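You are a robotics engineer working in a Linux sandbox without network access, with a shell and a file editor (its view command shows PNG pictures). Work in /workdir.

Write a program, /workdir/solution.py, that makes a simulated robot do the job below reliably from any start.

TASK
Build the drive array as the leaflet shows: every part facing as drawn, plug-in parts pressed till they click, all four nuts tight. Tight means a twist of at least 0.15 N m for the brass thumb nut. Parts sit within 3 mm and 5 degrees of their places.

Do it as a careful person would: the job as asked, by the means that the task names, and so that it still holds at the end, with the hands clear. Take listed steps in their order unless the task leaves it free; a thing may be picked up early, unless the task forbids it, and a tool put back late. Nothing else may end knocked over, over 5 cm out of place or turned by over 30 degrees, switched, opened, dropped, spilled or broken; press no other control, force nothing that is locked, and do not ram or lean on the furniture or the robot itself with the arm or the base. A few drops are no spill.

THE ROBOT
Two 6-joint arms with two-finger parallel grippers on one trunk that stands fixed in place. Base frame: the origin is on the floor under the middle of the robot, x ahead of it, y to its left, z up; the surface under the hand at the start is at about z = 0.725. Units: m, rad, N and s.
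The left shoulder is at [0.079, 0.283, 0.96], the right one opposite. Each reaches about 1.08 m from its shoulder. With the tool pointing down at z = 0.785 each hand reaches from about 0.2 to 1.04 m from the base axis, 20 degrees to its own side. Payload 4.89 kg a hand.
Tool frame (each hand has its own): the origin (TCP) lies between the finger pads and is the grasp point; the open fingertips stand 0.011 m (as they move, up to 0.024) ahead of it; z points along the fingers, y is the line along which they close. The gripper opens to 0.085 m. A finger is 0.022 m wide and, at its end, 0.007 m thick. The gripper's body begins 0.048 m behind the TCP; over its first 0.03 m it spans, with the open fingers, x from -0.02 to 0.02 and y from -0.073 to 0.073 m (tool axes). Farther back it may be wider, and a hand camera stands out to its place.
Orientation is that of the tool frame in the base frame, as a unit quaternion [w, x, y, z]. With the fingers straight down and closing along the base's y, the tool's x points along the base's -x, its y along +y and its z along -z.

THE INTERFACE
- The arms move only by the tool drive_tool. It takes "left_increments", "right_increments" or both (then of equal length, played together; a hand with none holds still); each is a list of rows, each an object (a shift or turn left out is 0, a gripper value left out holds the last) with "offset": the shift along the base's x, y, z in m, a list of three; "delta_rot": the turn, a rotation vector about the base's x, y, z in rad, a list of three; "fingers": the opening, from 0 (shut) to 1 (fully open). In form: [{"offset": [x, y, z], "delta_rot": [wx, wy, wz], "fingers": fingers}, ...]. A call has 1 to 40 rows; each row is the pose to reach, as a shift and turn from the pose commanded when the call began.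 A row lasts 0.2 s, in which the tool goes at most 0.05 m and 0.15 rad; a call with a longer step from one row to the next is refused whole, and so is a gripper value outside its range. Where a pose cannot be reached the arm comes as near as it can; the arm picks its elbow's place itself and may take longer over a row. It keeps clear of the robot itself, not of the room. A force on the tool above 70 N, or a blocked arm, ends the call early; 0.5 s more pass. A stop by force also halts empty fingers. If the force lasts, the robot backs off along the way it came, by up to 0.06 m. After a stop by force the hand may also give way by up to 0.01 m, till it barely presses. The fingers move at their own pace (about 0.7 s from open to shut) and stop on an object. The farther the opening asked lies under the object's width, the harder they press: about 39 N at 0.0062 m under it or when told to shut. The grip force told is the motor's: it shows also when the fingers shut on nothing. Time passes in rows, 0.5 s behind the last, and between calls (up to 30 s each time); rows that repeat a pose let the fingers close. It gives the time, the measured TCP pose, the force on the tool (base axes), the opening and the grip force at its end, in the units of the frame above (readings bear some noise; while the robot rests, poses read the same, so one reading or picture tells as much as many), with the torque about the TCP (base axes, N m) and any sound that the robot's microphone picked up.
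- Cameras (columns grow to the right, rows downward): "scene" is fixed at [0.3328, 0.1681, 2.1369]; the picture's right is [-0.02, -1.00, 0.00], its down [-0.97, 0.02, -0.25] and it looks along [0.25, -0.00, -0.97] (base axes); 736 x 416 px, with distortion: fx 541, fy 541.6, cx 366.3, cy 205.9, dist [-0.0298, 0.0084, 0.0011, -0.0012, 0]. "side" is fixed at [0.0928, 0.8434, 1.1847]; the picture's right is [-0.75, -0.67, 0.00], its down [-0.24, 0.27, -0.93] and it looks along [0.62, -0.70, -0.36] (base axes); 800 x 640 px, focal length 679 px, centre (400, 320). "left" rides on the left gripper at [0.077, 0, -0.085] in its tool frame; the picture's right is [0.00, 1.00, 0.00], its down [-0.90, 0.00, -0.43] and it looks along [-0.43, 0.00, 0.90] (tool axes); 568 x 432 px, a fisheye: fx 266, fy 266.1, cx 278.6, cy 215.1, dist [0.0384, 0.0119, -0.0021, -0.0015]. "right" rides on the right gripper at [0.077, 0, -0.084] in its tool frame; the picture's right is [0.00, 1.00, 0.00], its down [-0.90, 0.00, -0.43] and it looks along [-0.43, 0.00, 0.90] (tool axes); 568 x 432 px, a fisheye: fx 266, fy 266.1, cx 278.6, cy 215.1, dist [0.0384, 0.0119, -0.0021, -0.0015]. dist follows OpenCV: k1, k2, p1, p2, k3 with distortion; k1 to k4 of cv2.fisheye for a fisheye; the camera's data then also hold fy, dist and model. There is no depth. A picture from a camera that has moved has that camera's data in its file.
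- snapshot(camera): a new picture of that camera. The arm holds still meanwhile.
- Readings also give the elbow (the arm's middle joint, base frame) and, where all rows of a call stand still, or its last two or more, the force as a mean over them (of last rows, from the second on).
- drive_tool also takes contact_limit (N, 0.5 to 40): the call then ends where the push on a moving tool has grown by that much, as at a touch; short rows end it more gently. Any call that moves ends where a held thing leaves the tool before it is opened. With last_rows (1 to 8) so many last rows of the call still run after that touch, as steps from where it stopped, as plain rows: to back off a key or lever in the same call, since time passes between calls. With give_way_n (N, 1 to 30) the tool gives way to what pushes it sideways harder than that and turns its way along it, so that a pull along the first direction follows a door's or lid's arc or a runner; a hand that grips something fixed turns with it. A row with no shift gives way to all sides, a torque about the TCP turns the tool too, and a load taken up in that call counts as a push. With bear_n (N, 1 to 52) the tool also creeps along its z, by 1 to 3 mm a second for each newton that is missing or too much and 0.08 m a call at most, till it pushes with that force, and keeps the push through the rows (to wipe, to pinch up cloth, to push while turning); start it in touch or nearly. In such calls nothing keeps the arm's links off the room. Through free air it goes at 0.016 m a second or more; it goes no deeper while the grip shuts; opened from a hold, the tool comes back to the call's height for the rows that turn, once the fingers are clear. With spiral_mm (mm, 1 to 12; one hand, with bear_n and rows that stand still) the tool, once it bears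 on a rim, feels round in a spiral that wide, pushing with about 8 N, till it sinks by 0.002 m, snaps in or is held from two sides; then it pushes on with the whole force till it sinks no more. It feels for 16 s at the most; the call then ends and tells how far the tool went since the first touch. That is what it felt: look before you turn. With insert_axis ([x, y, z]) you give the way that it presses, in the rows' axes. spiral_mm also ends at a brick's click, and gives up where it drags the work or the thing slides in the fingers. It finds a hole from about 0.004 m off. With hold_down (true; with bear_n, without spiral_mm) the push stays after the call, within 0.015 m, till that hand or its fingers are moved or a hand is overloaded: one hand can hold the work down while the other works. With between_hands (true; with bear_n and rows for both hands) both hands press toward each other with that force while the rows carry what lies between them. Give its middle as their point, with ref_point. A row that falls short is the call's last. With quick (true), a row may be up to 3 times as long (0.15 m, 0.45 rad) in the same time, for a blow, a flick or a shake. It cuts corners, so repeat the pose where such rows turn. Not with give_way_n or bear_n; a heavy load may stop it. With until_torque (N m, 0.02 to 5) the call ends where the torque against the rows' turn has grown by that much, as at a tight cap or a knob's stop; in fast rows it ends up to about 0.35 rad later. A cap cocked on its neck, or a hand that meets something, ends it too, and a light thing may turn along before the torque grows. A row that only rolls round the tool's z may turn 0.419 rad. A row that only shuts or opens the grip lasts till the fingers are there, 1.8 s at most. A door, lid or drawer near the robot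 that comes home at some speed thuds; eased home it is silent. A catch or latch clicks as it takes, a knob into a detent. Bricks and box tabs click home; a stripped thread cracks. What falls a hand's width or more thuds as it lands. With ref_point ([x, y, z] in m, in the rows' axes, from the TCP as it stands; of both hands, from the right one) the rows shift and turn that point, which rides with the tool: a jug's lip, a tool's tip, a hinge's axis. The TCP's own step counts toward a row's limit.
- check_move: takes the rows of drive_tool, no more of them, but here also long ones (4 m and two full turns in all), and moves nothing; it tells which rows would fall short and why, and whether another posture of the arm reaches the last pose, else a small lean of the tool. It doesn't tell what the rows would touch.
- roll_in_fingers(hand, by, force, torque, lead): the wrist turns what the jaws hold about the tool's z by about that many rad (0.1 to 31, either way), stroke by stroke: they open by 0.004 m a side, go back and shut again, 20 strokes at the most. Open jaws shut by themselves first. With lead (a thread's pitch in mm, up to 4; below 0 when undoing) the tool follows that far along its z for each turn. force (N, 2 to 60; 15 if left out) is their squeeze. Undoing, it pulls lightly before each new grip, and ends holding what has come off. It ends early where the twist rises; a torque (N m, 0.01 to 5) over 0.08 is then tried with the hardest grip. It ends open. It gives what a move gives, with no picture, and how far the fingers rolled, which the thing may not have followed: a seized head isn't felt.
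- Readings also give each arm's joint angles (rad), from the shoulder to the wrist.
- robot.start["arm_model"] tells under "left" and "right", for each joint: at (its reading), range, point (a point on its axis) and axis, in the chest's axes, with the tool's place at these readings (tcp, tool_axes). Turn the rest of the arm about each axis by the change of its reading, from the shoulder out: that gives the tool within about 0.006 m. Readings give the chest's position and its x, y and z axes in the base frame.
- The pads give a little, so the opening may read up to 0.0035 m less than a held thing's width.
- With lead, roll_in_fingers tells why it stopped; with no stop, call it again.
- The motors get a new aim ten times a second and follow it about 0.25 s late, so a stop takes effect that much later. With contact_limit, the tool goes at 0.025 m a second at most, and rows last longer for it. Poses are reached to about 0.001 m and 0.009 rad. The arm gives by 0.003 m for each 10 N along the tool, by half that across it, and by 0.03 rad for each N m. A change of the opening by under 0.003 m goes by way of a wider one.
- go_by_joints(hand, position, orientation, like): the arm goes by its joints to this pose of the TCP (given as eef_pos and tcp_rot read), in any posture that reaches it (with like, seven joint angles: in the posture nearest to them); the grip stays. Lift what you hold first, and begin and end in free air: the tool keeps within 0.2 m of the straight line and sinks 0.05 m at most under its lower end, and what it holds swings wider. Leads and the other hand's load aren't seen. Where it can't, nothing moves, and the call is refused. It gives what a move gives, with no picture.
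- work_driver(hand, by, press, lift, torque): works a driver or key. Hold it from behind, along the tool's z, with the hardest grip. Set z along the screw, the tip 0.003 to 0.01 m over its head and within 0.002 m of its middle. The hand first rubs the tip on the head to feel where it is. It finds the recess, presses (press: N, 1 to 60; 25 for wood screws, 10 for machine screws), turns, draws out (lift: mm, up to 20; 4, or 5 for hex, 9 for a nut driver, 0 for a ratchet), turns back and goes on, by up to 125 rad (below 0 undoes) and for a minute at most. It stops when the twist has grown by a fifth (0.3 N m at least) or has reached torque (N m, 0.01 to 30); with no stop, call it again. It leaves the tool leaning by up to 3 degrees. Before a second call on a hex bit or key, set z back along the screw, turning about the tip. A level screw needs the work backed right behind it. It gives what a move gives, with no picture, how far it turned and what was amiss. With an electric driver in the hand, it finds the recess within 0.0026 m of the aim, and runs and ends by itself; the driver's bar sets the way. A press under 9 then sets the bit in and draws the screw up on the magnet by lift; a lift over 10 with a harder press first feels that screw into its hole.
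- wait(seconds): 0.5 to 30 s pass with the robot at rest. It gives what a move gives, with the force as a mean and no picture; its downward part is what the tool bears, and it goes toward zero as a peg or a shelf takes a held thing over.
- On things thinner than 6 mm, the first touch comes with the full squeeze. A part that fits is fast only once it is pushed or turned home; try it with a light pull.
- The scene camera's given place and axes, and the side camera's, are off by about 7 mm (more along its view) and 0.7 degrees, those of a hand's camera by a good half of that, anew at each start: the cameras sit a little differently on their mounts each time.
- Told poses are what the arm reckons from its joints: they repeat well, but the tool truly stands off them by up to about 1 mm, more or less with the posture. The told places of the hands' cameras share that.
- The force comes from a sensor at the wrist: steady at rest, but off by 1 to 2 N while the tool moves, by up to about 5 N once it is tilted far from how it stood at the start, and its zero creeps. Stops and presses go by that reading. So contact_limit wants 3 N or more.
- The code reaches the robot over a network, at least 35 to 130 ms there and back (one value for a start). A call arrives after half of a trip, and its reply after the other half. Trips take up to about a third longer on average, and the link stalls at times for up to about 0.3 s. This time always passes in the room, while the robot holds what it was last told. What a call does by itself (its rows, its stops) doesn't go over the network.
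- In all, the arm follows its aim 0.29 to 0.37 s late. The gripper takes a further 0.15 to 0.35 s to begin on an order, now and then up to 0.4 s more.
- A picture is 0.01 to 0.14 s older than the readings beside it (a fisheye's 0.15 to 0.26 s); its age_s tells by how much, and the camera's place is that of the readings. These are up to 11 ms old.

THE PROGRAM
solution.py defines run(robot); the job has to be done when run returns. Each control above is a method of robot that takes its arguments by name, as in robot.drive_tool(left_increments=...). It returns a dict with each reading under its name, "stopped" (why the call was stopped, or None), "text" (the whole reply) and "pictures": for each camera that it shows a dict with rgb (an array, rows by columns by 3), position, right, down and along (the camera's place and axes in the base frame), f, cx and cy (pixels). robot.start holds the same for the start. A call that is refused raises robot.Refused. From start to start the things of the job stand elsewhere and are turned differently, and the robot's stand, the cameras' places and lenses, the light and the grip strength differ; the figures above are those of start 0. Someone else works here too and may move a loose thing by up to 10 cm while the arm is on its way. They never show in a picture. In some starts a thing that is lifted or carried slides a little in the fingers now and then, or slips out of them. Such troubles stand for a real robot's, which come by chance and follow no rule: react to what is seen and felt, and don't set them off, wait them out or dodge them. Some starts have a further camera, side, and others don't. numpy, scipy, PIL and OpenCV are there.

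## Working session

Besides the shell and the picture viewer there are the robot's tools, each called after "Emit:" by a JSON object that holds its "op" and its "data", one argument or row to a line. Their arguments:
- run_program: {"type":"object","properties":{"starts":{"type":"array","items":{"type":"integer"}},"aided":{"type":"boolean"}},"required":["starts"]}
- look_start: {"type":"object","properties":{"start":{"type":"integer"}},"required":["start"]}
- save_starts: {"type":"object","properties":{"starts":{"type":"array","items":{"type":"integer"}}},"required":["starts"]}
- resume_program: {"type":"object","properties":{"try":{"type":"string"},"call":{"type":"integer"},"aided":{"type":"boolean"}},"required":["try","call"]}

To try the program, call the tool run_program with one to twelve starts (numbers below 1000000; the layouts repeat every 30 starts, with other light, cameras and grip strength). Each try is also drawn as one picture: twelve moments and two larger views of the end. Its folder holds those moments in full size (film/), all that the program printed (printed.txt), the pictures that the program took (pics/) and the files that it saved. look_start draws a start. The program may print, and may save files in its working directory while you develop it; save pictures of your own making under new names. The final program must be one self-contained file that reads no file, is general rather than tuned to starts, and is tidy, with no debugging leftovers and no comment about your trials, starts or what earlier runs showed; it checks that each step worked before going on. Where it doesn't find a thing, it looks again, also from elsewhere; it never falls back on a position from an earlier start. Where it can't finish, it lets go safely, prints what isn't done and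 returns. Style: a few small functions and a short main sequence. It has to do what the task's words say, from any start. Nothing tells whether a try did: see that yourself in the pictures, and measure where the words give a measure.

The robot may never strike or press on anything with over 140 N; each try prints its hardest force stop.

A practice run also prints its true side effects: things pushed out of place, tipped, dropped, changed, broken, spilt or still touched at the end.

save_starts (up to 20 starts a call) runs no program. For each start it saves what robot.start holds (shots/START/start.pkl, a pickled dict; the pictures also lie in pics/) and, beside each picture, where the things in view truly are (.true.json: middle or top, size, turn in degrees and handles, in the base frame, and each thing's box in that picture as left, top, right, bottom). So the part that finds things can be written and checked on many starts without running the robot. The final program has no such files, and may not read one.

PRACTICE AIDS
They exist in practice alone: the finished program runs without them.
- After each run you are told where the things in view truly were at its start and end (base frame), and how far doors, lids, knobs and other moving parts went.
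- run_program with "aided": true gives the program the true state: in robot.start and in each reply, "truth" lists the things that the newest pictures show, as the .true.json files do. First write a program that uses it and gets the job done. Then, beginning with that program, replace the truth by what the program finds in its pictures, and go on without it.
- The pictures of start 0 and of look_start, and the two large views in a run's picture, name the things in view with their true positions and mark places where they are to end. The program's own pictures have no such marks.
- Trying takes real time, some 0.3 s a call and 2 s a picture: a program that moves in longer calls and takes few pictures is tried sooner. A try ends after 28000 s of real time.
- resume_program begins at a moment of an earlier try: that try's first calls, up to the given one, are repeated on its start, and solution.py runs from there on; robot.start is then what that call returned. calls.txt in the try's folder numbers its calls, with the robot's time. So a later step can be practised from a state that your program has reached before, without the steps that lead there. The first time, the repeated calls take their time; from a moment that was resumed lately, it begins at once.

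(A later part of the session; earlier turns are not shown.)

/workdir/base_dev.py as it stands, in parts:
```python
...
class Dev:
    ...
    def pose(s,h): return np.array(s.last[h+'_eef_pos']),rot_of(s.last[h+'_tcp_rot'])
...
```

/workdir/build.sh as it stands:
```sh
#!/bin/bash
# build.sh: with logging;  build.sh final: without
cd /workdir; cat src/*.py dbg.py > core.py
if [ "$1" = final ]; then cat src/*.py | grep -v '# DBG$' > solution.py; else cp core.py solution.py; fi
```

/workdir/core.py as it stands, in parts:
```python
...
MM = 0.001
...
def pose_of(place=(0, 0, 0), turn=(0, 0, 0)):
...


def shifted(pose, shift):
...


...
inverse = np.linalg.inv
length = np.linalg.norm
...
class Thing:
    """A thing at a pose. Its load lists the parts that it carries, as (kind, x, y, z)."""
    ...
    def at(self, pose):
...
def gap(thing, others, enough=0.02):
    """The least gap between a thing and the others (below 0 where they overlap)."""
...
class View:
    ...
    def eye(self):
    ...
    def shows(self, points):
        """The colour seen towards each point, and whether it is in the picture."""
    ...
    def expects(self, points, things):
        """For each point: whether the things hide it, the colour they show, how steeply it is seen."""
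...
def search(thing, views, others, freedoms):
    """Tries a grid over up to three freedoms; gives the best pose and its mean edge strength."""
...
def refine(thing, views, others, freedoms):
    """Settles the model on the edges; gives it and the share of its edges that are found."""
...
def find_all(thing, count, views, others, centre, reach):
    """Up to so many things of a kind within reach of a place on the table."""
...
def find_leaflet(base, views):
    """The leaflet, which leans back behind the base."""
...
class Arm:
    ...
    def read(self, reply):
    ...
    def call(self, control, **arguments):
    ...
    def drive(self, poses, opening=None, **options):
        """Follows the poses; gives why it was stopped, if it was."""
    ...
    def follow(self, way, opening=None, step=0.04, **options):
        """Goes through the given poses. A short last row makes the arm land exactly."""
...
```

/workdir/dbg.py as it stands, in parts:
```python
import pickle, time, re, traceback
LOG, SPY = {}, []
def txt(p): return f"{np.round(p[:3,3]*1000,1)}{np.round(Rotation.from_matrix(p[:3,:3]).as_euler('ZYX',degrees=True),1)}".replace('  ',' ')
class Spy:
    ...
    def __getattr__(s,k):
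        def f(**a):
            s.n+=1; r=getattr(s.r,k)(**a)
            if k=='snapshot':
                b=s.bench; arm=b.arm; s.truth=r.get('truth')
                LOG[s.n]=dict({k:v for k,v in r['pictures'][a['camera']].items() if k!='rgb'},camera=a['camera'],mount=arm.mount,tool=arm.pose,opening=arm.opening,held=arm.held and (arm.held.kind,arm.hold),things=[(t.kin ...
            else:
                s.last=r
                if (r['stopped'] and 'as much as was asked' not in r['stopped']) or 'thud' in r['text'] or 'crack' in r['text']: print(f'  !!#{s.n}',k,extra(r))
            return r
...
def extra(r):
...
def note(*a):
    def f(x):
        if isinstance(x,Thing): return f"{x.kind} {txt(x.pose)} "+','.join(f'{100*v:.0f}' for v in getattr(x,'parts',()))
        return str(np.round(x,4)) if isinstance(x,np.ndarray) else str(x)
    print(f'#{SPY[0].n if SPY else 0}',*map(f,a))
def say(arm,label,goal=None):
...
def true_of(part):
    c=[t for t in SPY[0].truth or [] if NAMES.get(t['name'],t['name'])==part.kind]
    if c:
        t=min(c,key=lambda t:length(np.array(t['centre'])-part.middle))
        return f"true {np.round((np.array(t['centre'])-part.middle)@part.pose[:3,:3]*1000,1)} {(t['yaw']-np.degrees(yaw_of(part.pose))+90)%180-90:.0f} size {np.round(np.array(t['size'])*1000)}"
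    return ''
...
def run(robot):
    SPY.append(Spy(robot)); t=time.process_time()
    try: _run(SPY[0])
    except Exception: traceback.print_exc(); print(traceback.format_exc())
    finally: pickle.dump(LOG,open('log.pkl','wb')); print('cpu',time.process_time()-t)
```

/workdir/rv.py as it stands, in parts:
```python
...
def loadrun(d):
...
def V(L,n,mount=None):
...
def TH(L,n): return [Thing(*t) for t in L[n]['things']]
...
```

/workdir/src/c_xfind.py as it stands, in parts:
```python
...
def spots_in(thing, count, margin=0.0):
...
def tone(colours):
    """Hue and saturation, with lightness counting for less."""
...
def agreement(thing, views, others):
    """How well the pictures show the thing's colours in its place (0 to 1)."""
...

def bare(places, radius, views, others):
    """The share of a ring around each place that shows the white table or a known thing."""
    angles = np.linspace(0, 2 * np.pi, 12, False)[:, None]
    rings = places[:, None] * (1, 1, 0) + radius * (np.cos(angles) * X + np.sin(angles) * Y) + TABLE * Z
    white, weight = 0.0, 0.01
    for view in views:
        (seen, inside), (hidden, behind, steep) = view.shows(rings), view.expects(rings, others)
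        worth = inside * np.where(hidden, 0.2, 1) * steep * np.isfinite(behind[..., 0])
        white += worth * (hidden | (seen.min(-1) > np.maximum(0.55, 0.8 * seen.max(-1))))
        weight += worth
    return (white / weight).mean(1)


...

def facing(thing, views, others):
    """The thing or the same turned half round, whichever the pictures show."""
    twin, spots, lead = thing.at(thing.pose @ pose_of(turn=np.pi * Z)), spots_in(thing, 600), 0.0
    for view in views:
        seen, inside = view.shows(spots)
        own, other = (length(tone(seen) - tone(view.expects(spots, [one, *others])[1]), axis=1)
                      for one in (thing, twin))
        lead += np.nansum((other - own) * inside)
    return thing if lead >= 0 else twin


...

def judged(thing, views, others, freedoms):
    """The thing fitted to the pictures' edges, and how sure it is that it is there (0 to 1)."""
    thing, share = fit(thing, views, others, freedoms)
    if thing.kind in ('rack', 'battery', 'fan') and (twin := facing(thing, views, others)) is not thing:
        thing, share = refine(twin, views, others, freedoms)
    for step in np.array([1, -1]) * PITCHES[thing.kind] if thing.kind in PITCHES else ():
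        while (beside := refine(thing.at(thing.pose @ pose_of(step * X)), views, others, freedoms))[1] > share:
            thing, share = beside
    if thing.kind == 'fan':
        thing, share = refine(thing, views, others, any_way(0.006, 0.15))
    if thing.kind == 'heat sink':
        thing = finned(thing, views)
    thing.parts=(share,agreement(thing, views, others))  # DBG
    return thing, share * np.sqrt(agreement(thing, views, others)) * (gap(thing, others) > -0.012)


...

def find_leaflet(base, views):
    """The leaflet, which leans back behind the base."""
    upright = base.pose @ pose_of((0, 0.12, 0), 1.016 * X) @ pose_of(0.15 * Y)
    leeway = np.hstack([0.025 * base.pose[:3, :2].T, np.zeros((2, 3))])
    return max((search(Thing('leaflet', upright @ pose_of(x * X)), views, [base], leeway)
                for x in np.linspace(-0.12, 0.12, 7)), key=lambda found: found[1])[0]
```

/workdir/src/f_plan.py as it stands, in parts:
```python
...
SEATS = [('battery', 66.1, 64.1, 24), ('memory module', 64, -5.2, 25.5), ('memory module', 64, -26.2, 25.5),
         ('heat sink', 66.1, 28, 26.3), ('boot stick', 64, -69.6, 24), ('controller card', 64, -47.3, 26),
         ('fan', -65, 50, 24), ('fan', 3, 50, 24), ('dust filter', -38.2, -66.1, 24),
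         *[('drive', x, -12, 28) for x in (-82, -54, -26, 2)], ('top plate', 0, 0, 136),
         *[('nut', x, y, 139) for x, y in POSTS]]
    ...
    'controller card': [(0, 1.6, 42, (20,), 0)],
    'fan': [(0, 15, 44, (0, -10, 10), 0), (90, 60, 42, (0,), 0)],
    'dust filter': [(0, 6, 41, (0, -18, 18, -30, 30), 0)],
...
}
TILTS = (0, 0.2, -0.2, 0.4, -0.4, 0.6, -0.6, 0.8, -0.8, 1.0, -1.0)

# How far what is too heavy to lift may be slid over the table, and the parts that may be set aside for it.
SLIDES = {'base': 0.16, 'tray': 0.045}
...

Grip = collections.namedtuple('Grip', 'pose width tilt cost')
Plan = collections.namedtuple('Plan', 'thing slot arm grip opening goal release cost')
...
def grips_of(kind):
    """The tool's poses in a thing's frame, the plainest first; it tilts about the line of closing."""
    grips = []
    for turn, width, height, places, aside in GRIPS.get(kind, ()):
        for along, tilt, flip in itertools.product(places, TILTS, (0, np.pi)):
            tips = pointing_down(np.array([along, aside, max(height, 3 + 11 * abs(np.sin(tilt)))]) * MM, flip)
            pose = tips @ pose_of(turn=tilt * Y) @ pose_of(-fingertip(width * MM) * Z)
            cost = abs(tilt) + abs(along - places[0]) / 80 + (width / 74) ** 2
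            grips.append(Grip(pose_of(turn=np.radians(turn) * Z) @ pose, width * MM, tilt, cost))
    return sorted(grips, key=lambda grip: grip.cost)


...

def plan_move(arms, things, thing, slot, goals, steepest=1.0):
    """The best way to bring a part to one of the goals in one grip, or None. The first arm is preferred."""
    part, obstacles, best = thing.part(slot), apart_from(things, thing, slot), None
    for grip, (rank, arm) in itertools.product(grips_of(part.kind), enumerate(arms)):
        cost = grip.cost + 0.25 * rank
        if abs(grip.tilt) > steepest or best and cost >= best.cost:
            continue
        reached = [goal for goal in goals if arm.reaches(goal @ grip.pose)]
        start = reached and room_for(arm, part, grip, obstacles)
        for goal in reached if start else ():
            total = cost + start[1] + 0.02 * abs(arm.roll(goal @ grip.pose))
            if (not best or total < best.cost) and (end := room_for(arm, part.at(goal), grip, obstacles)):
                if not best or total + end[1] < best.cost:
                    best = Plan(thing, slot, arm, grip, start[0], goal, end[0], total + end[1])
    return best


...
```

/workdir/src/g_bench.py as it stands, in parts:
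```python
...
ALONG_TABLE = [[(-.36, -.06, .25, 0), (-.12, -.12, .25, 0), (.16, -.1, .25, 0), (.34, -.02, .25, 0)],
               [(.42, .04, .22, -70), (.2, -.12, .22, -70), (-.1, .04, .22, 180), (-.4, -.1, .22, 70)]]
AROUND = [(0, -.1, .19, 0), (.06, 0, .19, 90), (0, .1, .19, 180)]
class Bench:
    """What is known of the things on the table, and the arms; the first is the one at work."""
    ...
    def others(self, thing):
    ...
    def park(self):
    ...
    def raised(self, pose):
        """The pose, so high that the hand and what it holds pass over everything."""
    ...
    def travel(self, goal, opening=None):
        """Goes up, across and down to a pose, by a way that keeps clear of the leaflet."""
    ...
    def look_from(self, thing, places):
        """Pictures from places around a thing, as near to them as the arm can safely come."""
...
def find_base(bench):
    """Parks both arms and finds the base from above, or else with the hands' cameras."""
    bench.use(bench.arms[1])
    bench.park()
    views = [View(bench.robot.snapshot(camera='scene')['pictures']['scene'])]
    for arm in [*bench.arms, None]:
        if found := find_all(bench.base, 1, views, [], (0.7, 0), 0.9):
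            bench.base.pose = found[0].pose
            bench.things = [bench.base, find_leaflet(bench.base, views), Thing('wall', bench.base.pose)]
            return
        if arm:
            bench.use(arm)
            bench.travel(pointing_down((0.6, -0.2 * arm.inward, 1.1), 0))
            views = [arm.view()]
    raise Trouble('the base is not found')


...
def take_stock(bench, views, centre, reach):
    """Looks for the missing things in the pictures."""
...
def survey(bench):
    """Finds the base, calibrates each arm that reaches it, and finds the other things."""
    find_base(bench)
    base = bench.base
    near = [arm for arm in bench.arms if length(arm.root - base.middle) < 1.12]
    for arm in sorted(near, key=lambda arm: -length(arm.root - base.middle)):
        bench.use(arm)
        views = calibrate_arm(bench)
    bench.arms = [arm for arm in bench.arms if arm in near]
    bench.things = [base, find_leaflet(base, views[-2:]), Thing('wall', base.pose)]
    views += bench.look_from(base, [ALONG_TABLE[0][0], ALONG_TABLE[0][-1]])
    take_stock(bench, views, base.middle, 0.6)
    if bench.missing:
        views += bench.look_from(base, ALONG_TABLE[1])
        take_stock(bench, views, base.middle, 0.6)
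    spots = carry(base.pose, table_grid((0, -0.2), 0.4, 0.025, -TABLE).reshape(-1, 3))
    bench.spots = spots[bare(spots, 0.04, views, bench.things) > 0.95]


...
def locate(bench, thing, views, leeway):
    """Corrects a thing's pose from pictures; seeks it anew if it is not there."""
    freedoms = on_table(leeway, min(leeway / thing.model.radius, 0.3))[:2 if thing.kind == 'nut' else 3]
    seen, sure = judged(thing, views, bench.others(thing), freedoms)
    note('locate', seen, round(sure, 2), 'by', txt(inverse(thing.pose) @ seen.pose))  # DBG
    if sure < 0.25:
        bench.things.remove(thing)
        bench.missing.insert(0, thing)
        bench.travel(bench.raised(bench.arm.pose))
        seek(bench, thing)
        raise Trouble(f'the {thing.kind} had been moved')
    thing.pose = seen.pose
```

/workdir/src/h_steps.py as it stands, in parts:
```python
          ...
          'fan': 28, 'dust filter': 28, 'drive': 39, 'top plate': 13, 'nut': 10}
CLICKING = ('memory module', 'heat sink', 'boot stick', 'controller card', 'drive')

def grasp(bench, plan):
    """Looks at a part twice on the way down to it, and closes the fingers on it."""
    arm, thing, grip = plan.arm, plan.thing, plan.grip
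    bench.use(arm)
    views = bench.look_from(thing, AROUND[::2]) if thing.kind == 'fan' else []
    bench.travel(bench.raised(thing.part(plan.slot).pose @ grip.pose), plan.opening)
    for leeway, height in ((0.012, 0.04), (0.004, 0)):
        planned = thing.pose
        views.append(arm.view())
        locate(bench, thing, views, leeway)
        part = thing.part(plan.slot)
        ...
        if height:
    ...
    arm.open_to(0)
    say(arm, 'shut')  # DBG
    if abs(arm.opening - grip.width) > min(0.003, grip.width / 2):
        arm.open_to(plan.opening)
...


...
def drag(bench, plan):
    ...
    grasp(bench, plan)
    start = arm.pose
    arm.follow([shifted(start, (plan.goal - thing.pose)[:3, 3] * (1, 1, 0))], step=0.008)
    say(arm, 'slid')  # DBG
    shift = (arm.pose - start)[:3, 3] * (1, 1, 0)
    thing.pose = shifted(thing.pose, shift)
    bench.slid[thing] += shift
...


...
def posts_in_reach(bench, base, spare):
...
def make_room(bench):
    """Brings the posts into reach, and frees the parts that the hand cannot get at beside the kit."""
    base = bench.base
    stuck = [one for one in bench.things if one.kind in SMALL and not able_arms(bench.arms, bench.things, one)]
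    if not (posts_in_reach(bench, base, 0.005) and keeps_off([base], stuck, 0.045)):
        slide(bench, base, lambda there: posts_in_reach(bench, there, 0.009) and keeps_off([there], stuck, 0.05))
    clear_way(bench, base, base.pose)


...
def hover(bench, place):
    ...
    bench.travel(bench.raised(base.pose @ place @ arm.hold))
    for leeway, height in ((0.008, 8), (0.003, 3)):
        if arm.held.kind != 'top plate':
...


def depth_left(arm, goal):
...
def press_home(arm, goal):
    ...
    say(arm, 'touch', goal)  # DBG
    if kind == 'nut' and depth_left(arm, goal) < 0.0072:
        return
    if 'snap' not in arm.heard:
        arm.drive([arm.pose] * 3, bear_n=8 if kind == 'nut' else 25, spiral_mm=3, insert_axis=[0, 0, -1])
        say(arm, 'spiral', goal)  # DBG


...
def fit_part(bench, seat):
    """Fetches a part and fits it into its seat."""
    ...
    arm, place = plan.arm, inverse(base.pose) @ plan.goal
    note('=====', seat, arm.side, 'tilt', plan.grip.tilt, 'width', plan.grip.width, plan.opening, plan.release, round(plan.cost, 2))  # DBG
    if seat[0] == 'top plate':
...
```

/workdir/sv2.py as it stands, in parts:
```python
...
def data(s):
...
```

```bash
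cd /workdir && export OMP_NUM_THREADS=1 OPENBLAS_NUM_THREADS=1 && cat > t1.py <<'E'
from rv import *
import sys,sv2
for d in sorted(glob.glob('runs/009*')+glob.glob('runs/010*'))[int(sys.argv[1])::2]:
  if '010' in d:
    L=loadrun(d); ns=[n for n in L if n<42]
    sv=V(L,ns[0]); n0=next(n for n in L if L[n]['mount'] is not None and L[n]['camera']==L[ns[-1]]['camera'])
    base=next(t for t in TH(L,n0) if t.kind=='base')
    views=[V(L,n) for n in ns[1:] if L[n]['camera']==L[ns[-1]]['camera']]
  else:
    sv,views,T=sv2.data(int(d.split('start')[1])); base=T[0]
  if 1:
    b0=find_all(Thing('base',np.eye(4)),1,[sv],[],(.7,0),.9)[0]
    lf=find_leaflet(b0,[sv]); rel=inverse(b0.pose)@lf.pose; lf=lf.at(base.pose@rel)
    fr=np.hstack([0.02*base.pose[:3,:2].T,np.zeros((2,3))])
    l2,sc=search(lf,views,[base],fr)
    print(d[5:],np.round(rel[:3,3]*1000),np.round((inverse(base.pose)@l2.pose)[:3,3]*1000),round(sc,2),len(views),flush=True)
E
(python t1.py 0 & python t1.py 1; wait) 2>&1 | sort
```

```text
009_start62 [  0. 207. 128.] [  0. 205. 128.] 0.25 13
009_start63 [-25. 224. 128.] [-22. 204. 128.] 0.17 13
009_start64 [ -3. 208. 128.] [  1. 199. 128.] 0.21 13
009_start65 [ 11. 193. 128.] [ 10. 196. 128.] 0.2 13
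009_start66 [  0. 212. 128.] [ -0. 205. 128.] 0.29 13
009_start69 [-22. 203. 128.] [-19. 192. 128.] 0.26 13
009_start72 [-83. 213. 128.] [-80. 204. 128.] 0.17 13
009_start74 [ -0. 213. 128.] [  0. 205. 128.] 0.25 13
009_start80 [-55. 217. 128.] [-50. 197. 128.] 0.16 13
009_start82 [ -3. 205. 128.] [ -3. 197. 128.] 0.23 13
009_start84 [  0. 213. 128.] [  0. 205. 128.] 0.24 13
009_start88 [ -0. 213. 128.] [ -0. 206. 128.] 0.27 13
010_start101 [-12. 199. 128.] [-14. 196. 128.] 0.18 10
010_start105 [  0. 212. 128.] [ -0. 204. 128.] 0.21 10
010_start108 [ 51. 208. 128.] [ 51. 200. 128.] 0.22 10
010_start112 [ -3. 217. 128.] [ -3. 197. 128.] 0.22 10
```

```bash
cd /workdir && export OMP_NUM_THREADS=1 OPENBLAS_NUM_THREADS=1 && cat why.py; cat map.py | head -30; python map.py 16 5 28 19
```

```text
from pl import *
import glob
def why(b,thing,slot=None,top=14):
    part=thing.part(slot); obs=apart_from(b.things,thing,slot); rows=[]
    for arm in b.arms:
        for g in grips_of(part.kind):
            pose=part.pose@g.pose; sl=min(arm.slack(pose),arm.slack(shifted(pose,.025*Z)))
            if sl<-.01: continue
            c=min((gap(p,[o]),p.kind,o.kind,up) for up in (0,.02,.045,.08) for p in arm.body(arm.above(pose,up),g.width+.007)[:4] for o in obs)
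            rows.append((round(min(c[0],sl-.005),4),arm.side,g.tilt,g.width,round(g.cost,2),round(sl,3),round(arm.roll(pose),2),c[1:],round(lowest(arm.body(pose,g.width))-TABLE,4)))
    for r in sorted(rows,reverse=True)[:top]: print(r)
if __name__=='__main__':
    for f in sorted(glob.glob('/tmp/cal*.pkl2')):
        m,bp,l=pickle.load(open(f,'rb')); l=pickle.load(open(f[:-1]+'3','rb')); print(f,(inverse(bp)@l@pose_of(-.15*Y))[:3,3].round(3))
    b=world(16); why(b,max((t for t in b.things if t.kind=='fan'),key=lambda t:t.middle[0]),top=6)
    b=world(26); why(b,next(t for t in b.things if t.kind=='battery'),top=6)
from pl import *
import cv2,show
def draw(b,label,extra=()):
    im=np.full((330,560,3),255,np.uint8); K=inverse(b.base.pose)
    def px(p): q=carry(K,p); return np.rint(np.stack([280+q[...,0]*640,170-q[...,1]*640],-1)).astype(np.int32)
    for a,c in zip(sorted(b.arms,key=lambda a:a.side),((255,160,160),(160,160,255))):
        for g in table_grid(b.base.middle,.5,.005,.035).reshape(-1,3)[::3]:
            pass
        t=np.linspace(-1.3,1.3,200); r=.9
        for h in (.035,.19):
            r=1.1
            while a.slack(pointing_down((a.root[0]+r,a.root[1],TABLE+h),0))<.006: r-=.002
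            cv2.polylines(im,[px(np.c_[a.root[0]+r*np.cos(t),a.root[1]+r*np.sin(t),t*0])],False,c)
    for t in [*b.things,*extra]:
        m=t.model
        for i in np.argsort(m.high[:,2]):
            c=carry(t.pose,m.middles[i]+m.halves[i]*np.array(list(itertools.product((-1,1),repeat=3))))
            col=(150,150,150) if np.isnan(m.colour[i,0]) else tuple(int(200*x) for x in m.colour[i,::-1])
            if t.kind in('wall','leaflet') and i: continue
            cv2.polylines(im,[cv2.convexHull(px(c))],True,col)
    cv2.line(im,(0,170+154),(560,170+154),(0,0,0)); cv2.putText(im,label,(5,25),0,.8,(0,0,255),2); return im
if __name__=='__main__':
    show.save([draw(world(int(s)),s) for s in sys.argv[1:]],3)
```

View /workdir/v/a.png

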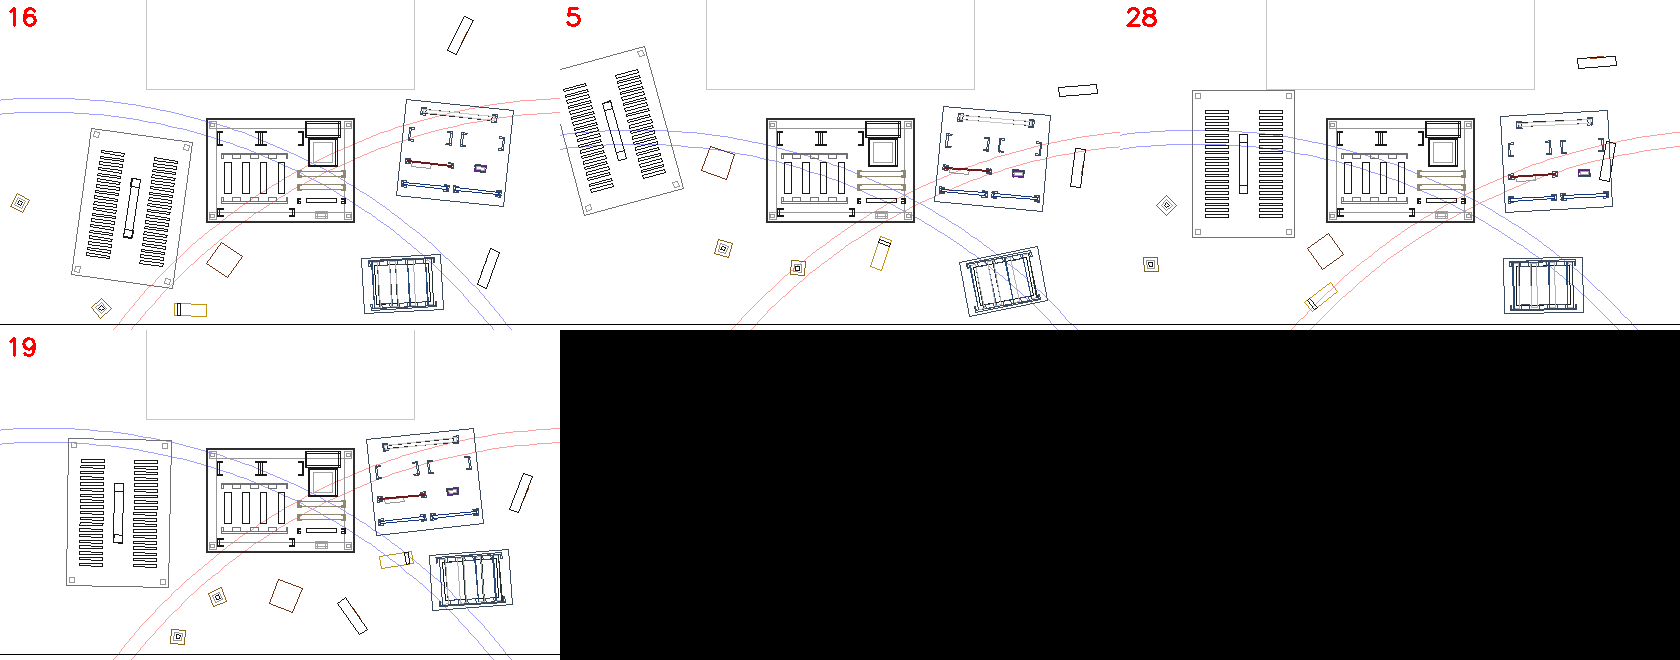

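```bash
cd /workdir && python - <<'E'
import re
def sub(fn,a,b,n=1):
    s=open(fn).read(); assert s.count(a)>=1,(fn,a); open(fn,'w').write(s.replace(a,b) if n==0 else s.replace(a,b,n))
f='src/c_xfind.py'
sub(f,'''def facing(thing, views, others):
    """The thing or the same turned half round, whichever the pictures show."""
    twin, spots, lead = thing.at(thing.pose @ pose_of(turn=np.pi * Z)), spots_in(thing, 600), 0.0
    for view in views:
        seen, inside = view.shows(spots)
        own, other = (length(tone(seen) - tone(view.expects(spots, [one, *others])[1]), axis=1)
                      for one in (thing, twin))
        lead += np.nansum((other - own) * inside)
''','''def facing(thing, views, others, lead):
    """The thing, which starts with a lead, or the same turned half round: whichever the hues show."""
    twin, spots = thing.at(thing.pose @ pose_of(turn=np.pi * Z)), spots_in(thing, 600)
    for view in views:
        seen, inside = view.shows(spots)
        seen, own, other = (tone(colours)[inside, :3] for colours in (
            seen, *(view.expects(spots, [one, *others])[1] for one in (thing, twin))))
        lead += np.nansum(length(seen - other, axis=1) - length(seen - own, axis=1))
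        lead += 2 * np.nansum(seen * (own - other))
''')
sub(f,'def judged(thing, views, others, freedoms):','def judged(thing, views, others, freedoms, lead=0.0):')
sub(f,'facing(thing, views, others)) is not','facing(thing, views, others, lead)) is not')
sub(f,'''    thing.parts=(share,agreement(thing, views, others))  # DBG
    return thing, share * np.sqrt(agreement(thing, views, others)) * (gap(thing, others) > -0.012)
''','''    return thing, sureness(thing, views, others, share) * (gap(thing, others) > -0.012)
''')
sub(f,'''def bare(places''','''def sureness(thing, views, others, share):
    """How sure it is that the thing is there, given the share of its edges that are found."""
    thing.parts=(share,agreement(thing, views, others))  # DBG
    return share * np.sqrt(agreement(thing, views, others))


def bare(places''')
sub(f,'''def find_leaflet(base, views):
    """The leaflet, which leans back behind the base."""
    upright = base.pose @ pose_of((0, 0.12, 0), 1.016 * X) @ pose_of(0.15 * Y)
    leeway = np.hstack([0.025 * base.pose[:3, :2].T, np.zeros((2, 3))])
    return max((search(Thing('leaflet', upright @ pose_of(x * X)), views, [base], leeway)
                for x in np.linspace(-0.12, 0.12, 7)), key=lambda found: found[1])[0]
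''','''def find_leaflet(base, views, offsets):
    """The leaflet, which leans back behind the base, near one of these offsets along it."""
    upright = base.pose @ pose_of((0, 0.126, 0), 1.016 * X) @ pose_of(0.15 * Y)
    leeway = np.hstack([base.pose[:3, :2].T * [[0.025], [0.02]], np.zeros((2, 3))])
    return max((search(Thing('leaflet', upright @ pose_of(x * X)), views, [base], leeway)
                for x in offsets), key=lambda found: found[1])[0]
''')
f='src/f_plan.py'
sub(f,"(90, 60, 42, (0,), 0)],","(90, 60, 42, (0,), 0), (20, 24, 44, (0,), 0), (-20, 24, 44, (0,), 0)],")
sub(f,"'pose width tilt cost')","'pose width slant cost')")
sub(f,'''            cost = abs(tilt) + abs(along - places[0]) / 80 + (width / 74) ** 2
            grips.append(Grip(pose_of(turn=np.radians(turn) * Z) @ pose, width * MM, tilt, cost))
''','''            slant = abs(tilt) + (ASKEW if turn % 90 and kind != 'nut' else 0)
            cost = slant + abs(along - places[0]) / 80 + (width / 74) ** 2
            grips.append(Grip(pose_of(turn=np.radians(turn) * Z) @ pose, width * MM, slant, cost))
''')
sub(f,"0.8, -0.8, 1.0, -1.0)\n","0.8, -0.8, 1.0, -1.0)\nASKEW = 1.1  # the slant that counts for a grip which turns the part as it closes\n")
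sub(f,"steepest=1.0","steepest=np.inf",0)
sub(f,"abs(grip.tilt)","grip.slant",0)
f='src/g_bench.py'
sub(f,'''            bench.things = [bench.base, find_leaflet(bench.base, views), Thing('wall', bench.base.pose)]
            return
''','''            leaflet = find_leaflet(bench.base, views, np.linspace(-0.12, 0.12, 7))
            bench.things = [bench.base, leaflet, Thing('wall', bench.base.pose)]
            return
''')
sub(f,'''    base = bench.base
    near = [arm''','''    base, leaflet, wall = bench.things
    offset = (inverse(base.pose) @ leaflet.pose)[0, 3]
    near = [arm''')
sub(f,'''    bench.things = [base, find_leaflet(base, views[-2:]), Thing('wall', base.pose)]
    views += bench.look_from(base, [ALONG_TABLE[0][0], ALONG_TABLE[0][-1]])
    take_stock(bench, views, base.middle, 0.6)
    if bench.missing:
        views += bench.look_from(base, ALONG_TABLE[1])
        take_stock(bench, views, base.middle, 0.6)
''','''    views += bench.look_from(base, ALONG_TABLE[0][::3] + ALONG_TABLE[1])
    leaflet.pose, wall.pose = find_leaflet(base, views, [offset]).pose, base.pose
    note('leaflet', txt(inverse(base.pose) @ leaflet.pose))  # DBG
    take_stock(bench, views, base.middle, 0.6)
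''')
sub(f,'''    seen, sure = judged(thing, views, bench.others(thing), freedoms)
    note('locate', seen, round(sure, 2), 'by', txt(inverse(thing.pose) @ seen.pose))  # DBG
    if sure < 0.25:
''','''    others = bench.others(thing)
    seen = judged(thing, views, others, freedoms, lead=25)[0]
    sure = sureness(seen, views[-1:], others, refine(seen, views[-1:], others, freedoms / 4)[1])
    note('locate', seen, round(sure, 2), 'by', txt(inverse(thing.pose) @ seen.pose))  # DBG
    if sure < 0.22:
''')
f='src/h_steps.py'
sub(f,"CLICKING = ('memory","CLICKING = ('battery', 'memory")
sub(f,"    if abs(arm.opening - grip.width) > min(0.003, grip.width / 2):","    if all(abs(arm.opening - one.width) > min(0.003, one.width / 2) for one in grips_of(part.kind)):")
sub(f,'''    start = arm.pose
    arm.follow([shifted(start, (plan.goal - thing.pose)[:3, 3] * (1, 1, 0))], step=0.008)
    say(arm, 'slid')  # DBG
''','''    start = arm.pose
    for _ in range(2):
        arm.follow([shifted(start, (plan.goal - thing.pose)[:3, 3] * (1, 1, 0))], step=0.008)
        say(arm, 'slid')  # DBG
''')
sub(f,"posts_in_reach(bench, base, 0.005)","posts_in_reach(bench, base, 0.009)",0)
sub(f,"posts_in_reach(bench, there, 0.009)","posts_in_reach(bench, there, 0.014)")
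sub(f,"((0.008, 8), (0.003, 3))","((0.008, 18), (0.003, 10))")
sub(f,"'tilt', plan.grip.tilt","'tilt', plan.grip.slant")
sub(f,'''    if kind == 'nut' and depth_left(arm, goal) < 0.0072:
        return
    if 'snap' not in arm.heard:
        arm.drive([arm.pose] * 3, bear_n=8 if kind == 'nut' else 25, spiral_mm=3, insert_axis=[0, 0, -1])
        say(arm, 'spiral', goal)  # DBG
''','''    for force in (10, 15, 21, 30) if kind in CLICKING else (8,):
        if 'snap' in arm.heard or kind not in CLICKING and depth_left(arm, goal) < (0.0072 if kind == 'nut' else 0.002):
            return
        arm.drive([arm.pose] * 3, bear_n=force, spiral_mm=3, insert_axis=[0, 0, -1])
        say(arm, 'spiral', goal)  # DBG
''')
f='dbg.py'
sub(f,"print(f'  !!#{s.n}',k,extra(r))","note('!!',k,extra(r))")
sub(f,"    print(f'#{SPY[0].n if SPY else 0}',*map(f,a))","    print(f'#{SPY[0].n if SPY else 0}',*map(f,a),file=NOTES[0] if NOTES else None,flush=True)")
sub(f,"LOG, SPY = {}, []","LOG, SPY, NOTES = {}, [], []")
sub(f,'''%180-90:.0f} size {np.round(np.array(t['size'])*1000)}"''','''%180-90:.0f} tilt {t['tilt']}"''')
sub(f,"    SPY.append(Spy(robot));","    NOTES.append(open('notes.txt','w')); SPY.append(Spy(robot));")
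sub(f,"traceback.print_exc(); print(traceback.format_exc())","note(traceback.format_exc()); print(traceback.format_exc()[-300:])")
E
cat > src/z_main.py <<'E'


def screw_down(arm, goal):
    pass


def run(robot):
    bench = Bench(robot)
    survey(bench)
    for seat in SEATS:
        for _ in range(3):
            try:
                fit_part(bench, seat)
                break
            except Trouble as trouble:
                note('Trouble:', trouble)
                arm = bench.arm
                if arm.held:
                    part = arm.part
                    say(arm, 'LOST?')
                    arm.view()
                    arm.call('wait', seconds=1)
                    say(arm, 'LOST?')
                    if arm.opening > 0.001:
                        return
                    arm.held = None
                    bench.look_from(part, AROUND)
                    note('   lies', true_of(part))
                    bench.base.load += (seat,) * (seat[0] in ('top plate',))
                    break
                bench.travel(bench.raised(bench.arm.pose))
    bench.park()
E
./build.sh; export OMP_NUM_THREADS=1 OPENBLAS_NUM_THREADS=1; (timeout 550 python pl.py 16 5 22 4 & timeout 550 python pl.py 28 19 6 12; wait)
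```

```text
16 4s [heaR0.5] <base[  0. -70.]L0.0> baL0.2 meR0.3 meR0.3 heR0.4 boR0.0 coR0.4 faR0.6 [fanR1.8] faR0.4 duR0.3 drR0.5 drR0.6 drR0.6 drR0.3 toL0.3 nuL0.1 nuL0.1 - -
28 9s [batL0.1] [heaL0.5] <base[  20. -130.]L0.0> [batL0.1] baL0.2 meR0.3 meR0.3 heR0.4 boR0.2 coR0.4 faR1.1 [fanR1.3] faR0.4 <tray[ -5. -35.]R0.4> duR1.0 drR0.5 drR0.6 drR0.6 drR0.3 toL0.3 nuL0.1 nuL0.1 - -
5 8s [batR0.3] [nutL0.3] <base[  20. -130.]L0.0> [batR0.3] baR0.2 meR0.0 meR0.3 heL0.6 boR0.3 <tray[ 15. -15.]R0.3> coR0.4 faR1.1 [fanR1.1] faR0.4 duR1.1 drR0.5 drR0.6 drR0.6 drR0.3 toL0.3 nuL0.1 nuL0.1 - -
19 4s [fanL0.0] [heaL0.3] [nutL0.1] <base[  0. -70.]L0.0> baL0.2 meR0.3 meR0.3 heR0.7 boR0.0 coR0.4 faL0.5 faR0.6 duR1.1 drR0.5 drR0.6 drR0.6 drR0.3 toL0.3 nuL0.1 nuL0.1 - -
6 3s [batL0.1] <base[  0. -90.]L0.0> baR0.5 meR0.0 meR0.6 heL0.6 boR0.3 coR0.4 faR0.6 faR0.4 duR0.7 drR0.5 drR0.8 drR0.6 drR0.3 toL0.3 nuL0.1 nuL0.1 - -
22 6s <base[  0. -20.]L0.0> [batL0.3] baL0.2 meR0.3 meR0.5 heR0.4 boR0.0 coR0.4 faR0.6 [fanR0.0] faR0.3 duR0.3 drR0.5 drR0.6 drR0.6 drR0.3 toL0.3 nuL0.1 nuL0.1 - -
4 2s baR0.3 meR0.0 meR0.5 heR0.4 boR0.0 coR0.4 faR0.2 faR0.2 duR0.3 drR0.3 drR0.6 drR0.6 drR0.3 toR0.1 nuR0.1 nuR0.1 - -
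12 5s <base[-10. -20.]L0.0> [batL0.1] baL0.2 meL0.0 meL0.7 heL0.4 boR0.3 coR0.4 faL0.7 faR1.0 duR0.3 drL0.6 drL0.6 drL0.6 drL0.3 toL0.1 nuL0.1 nuL0.1 - -
```

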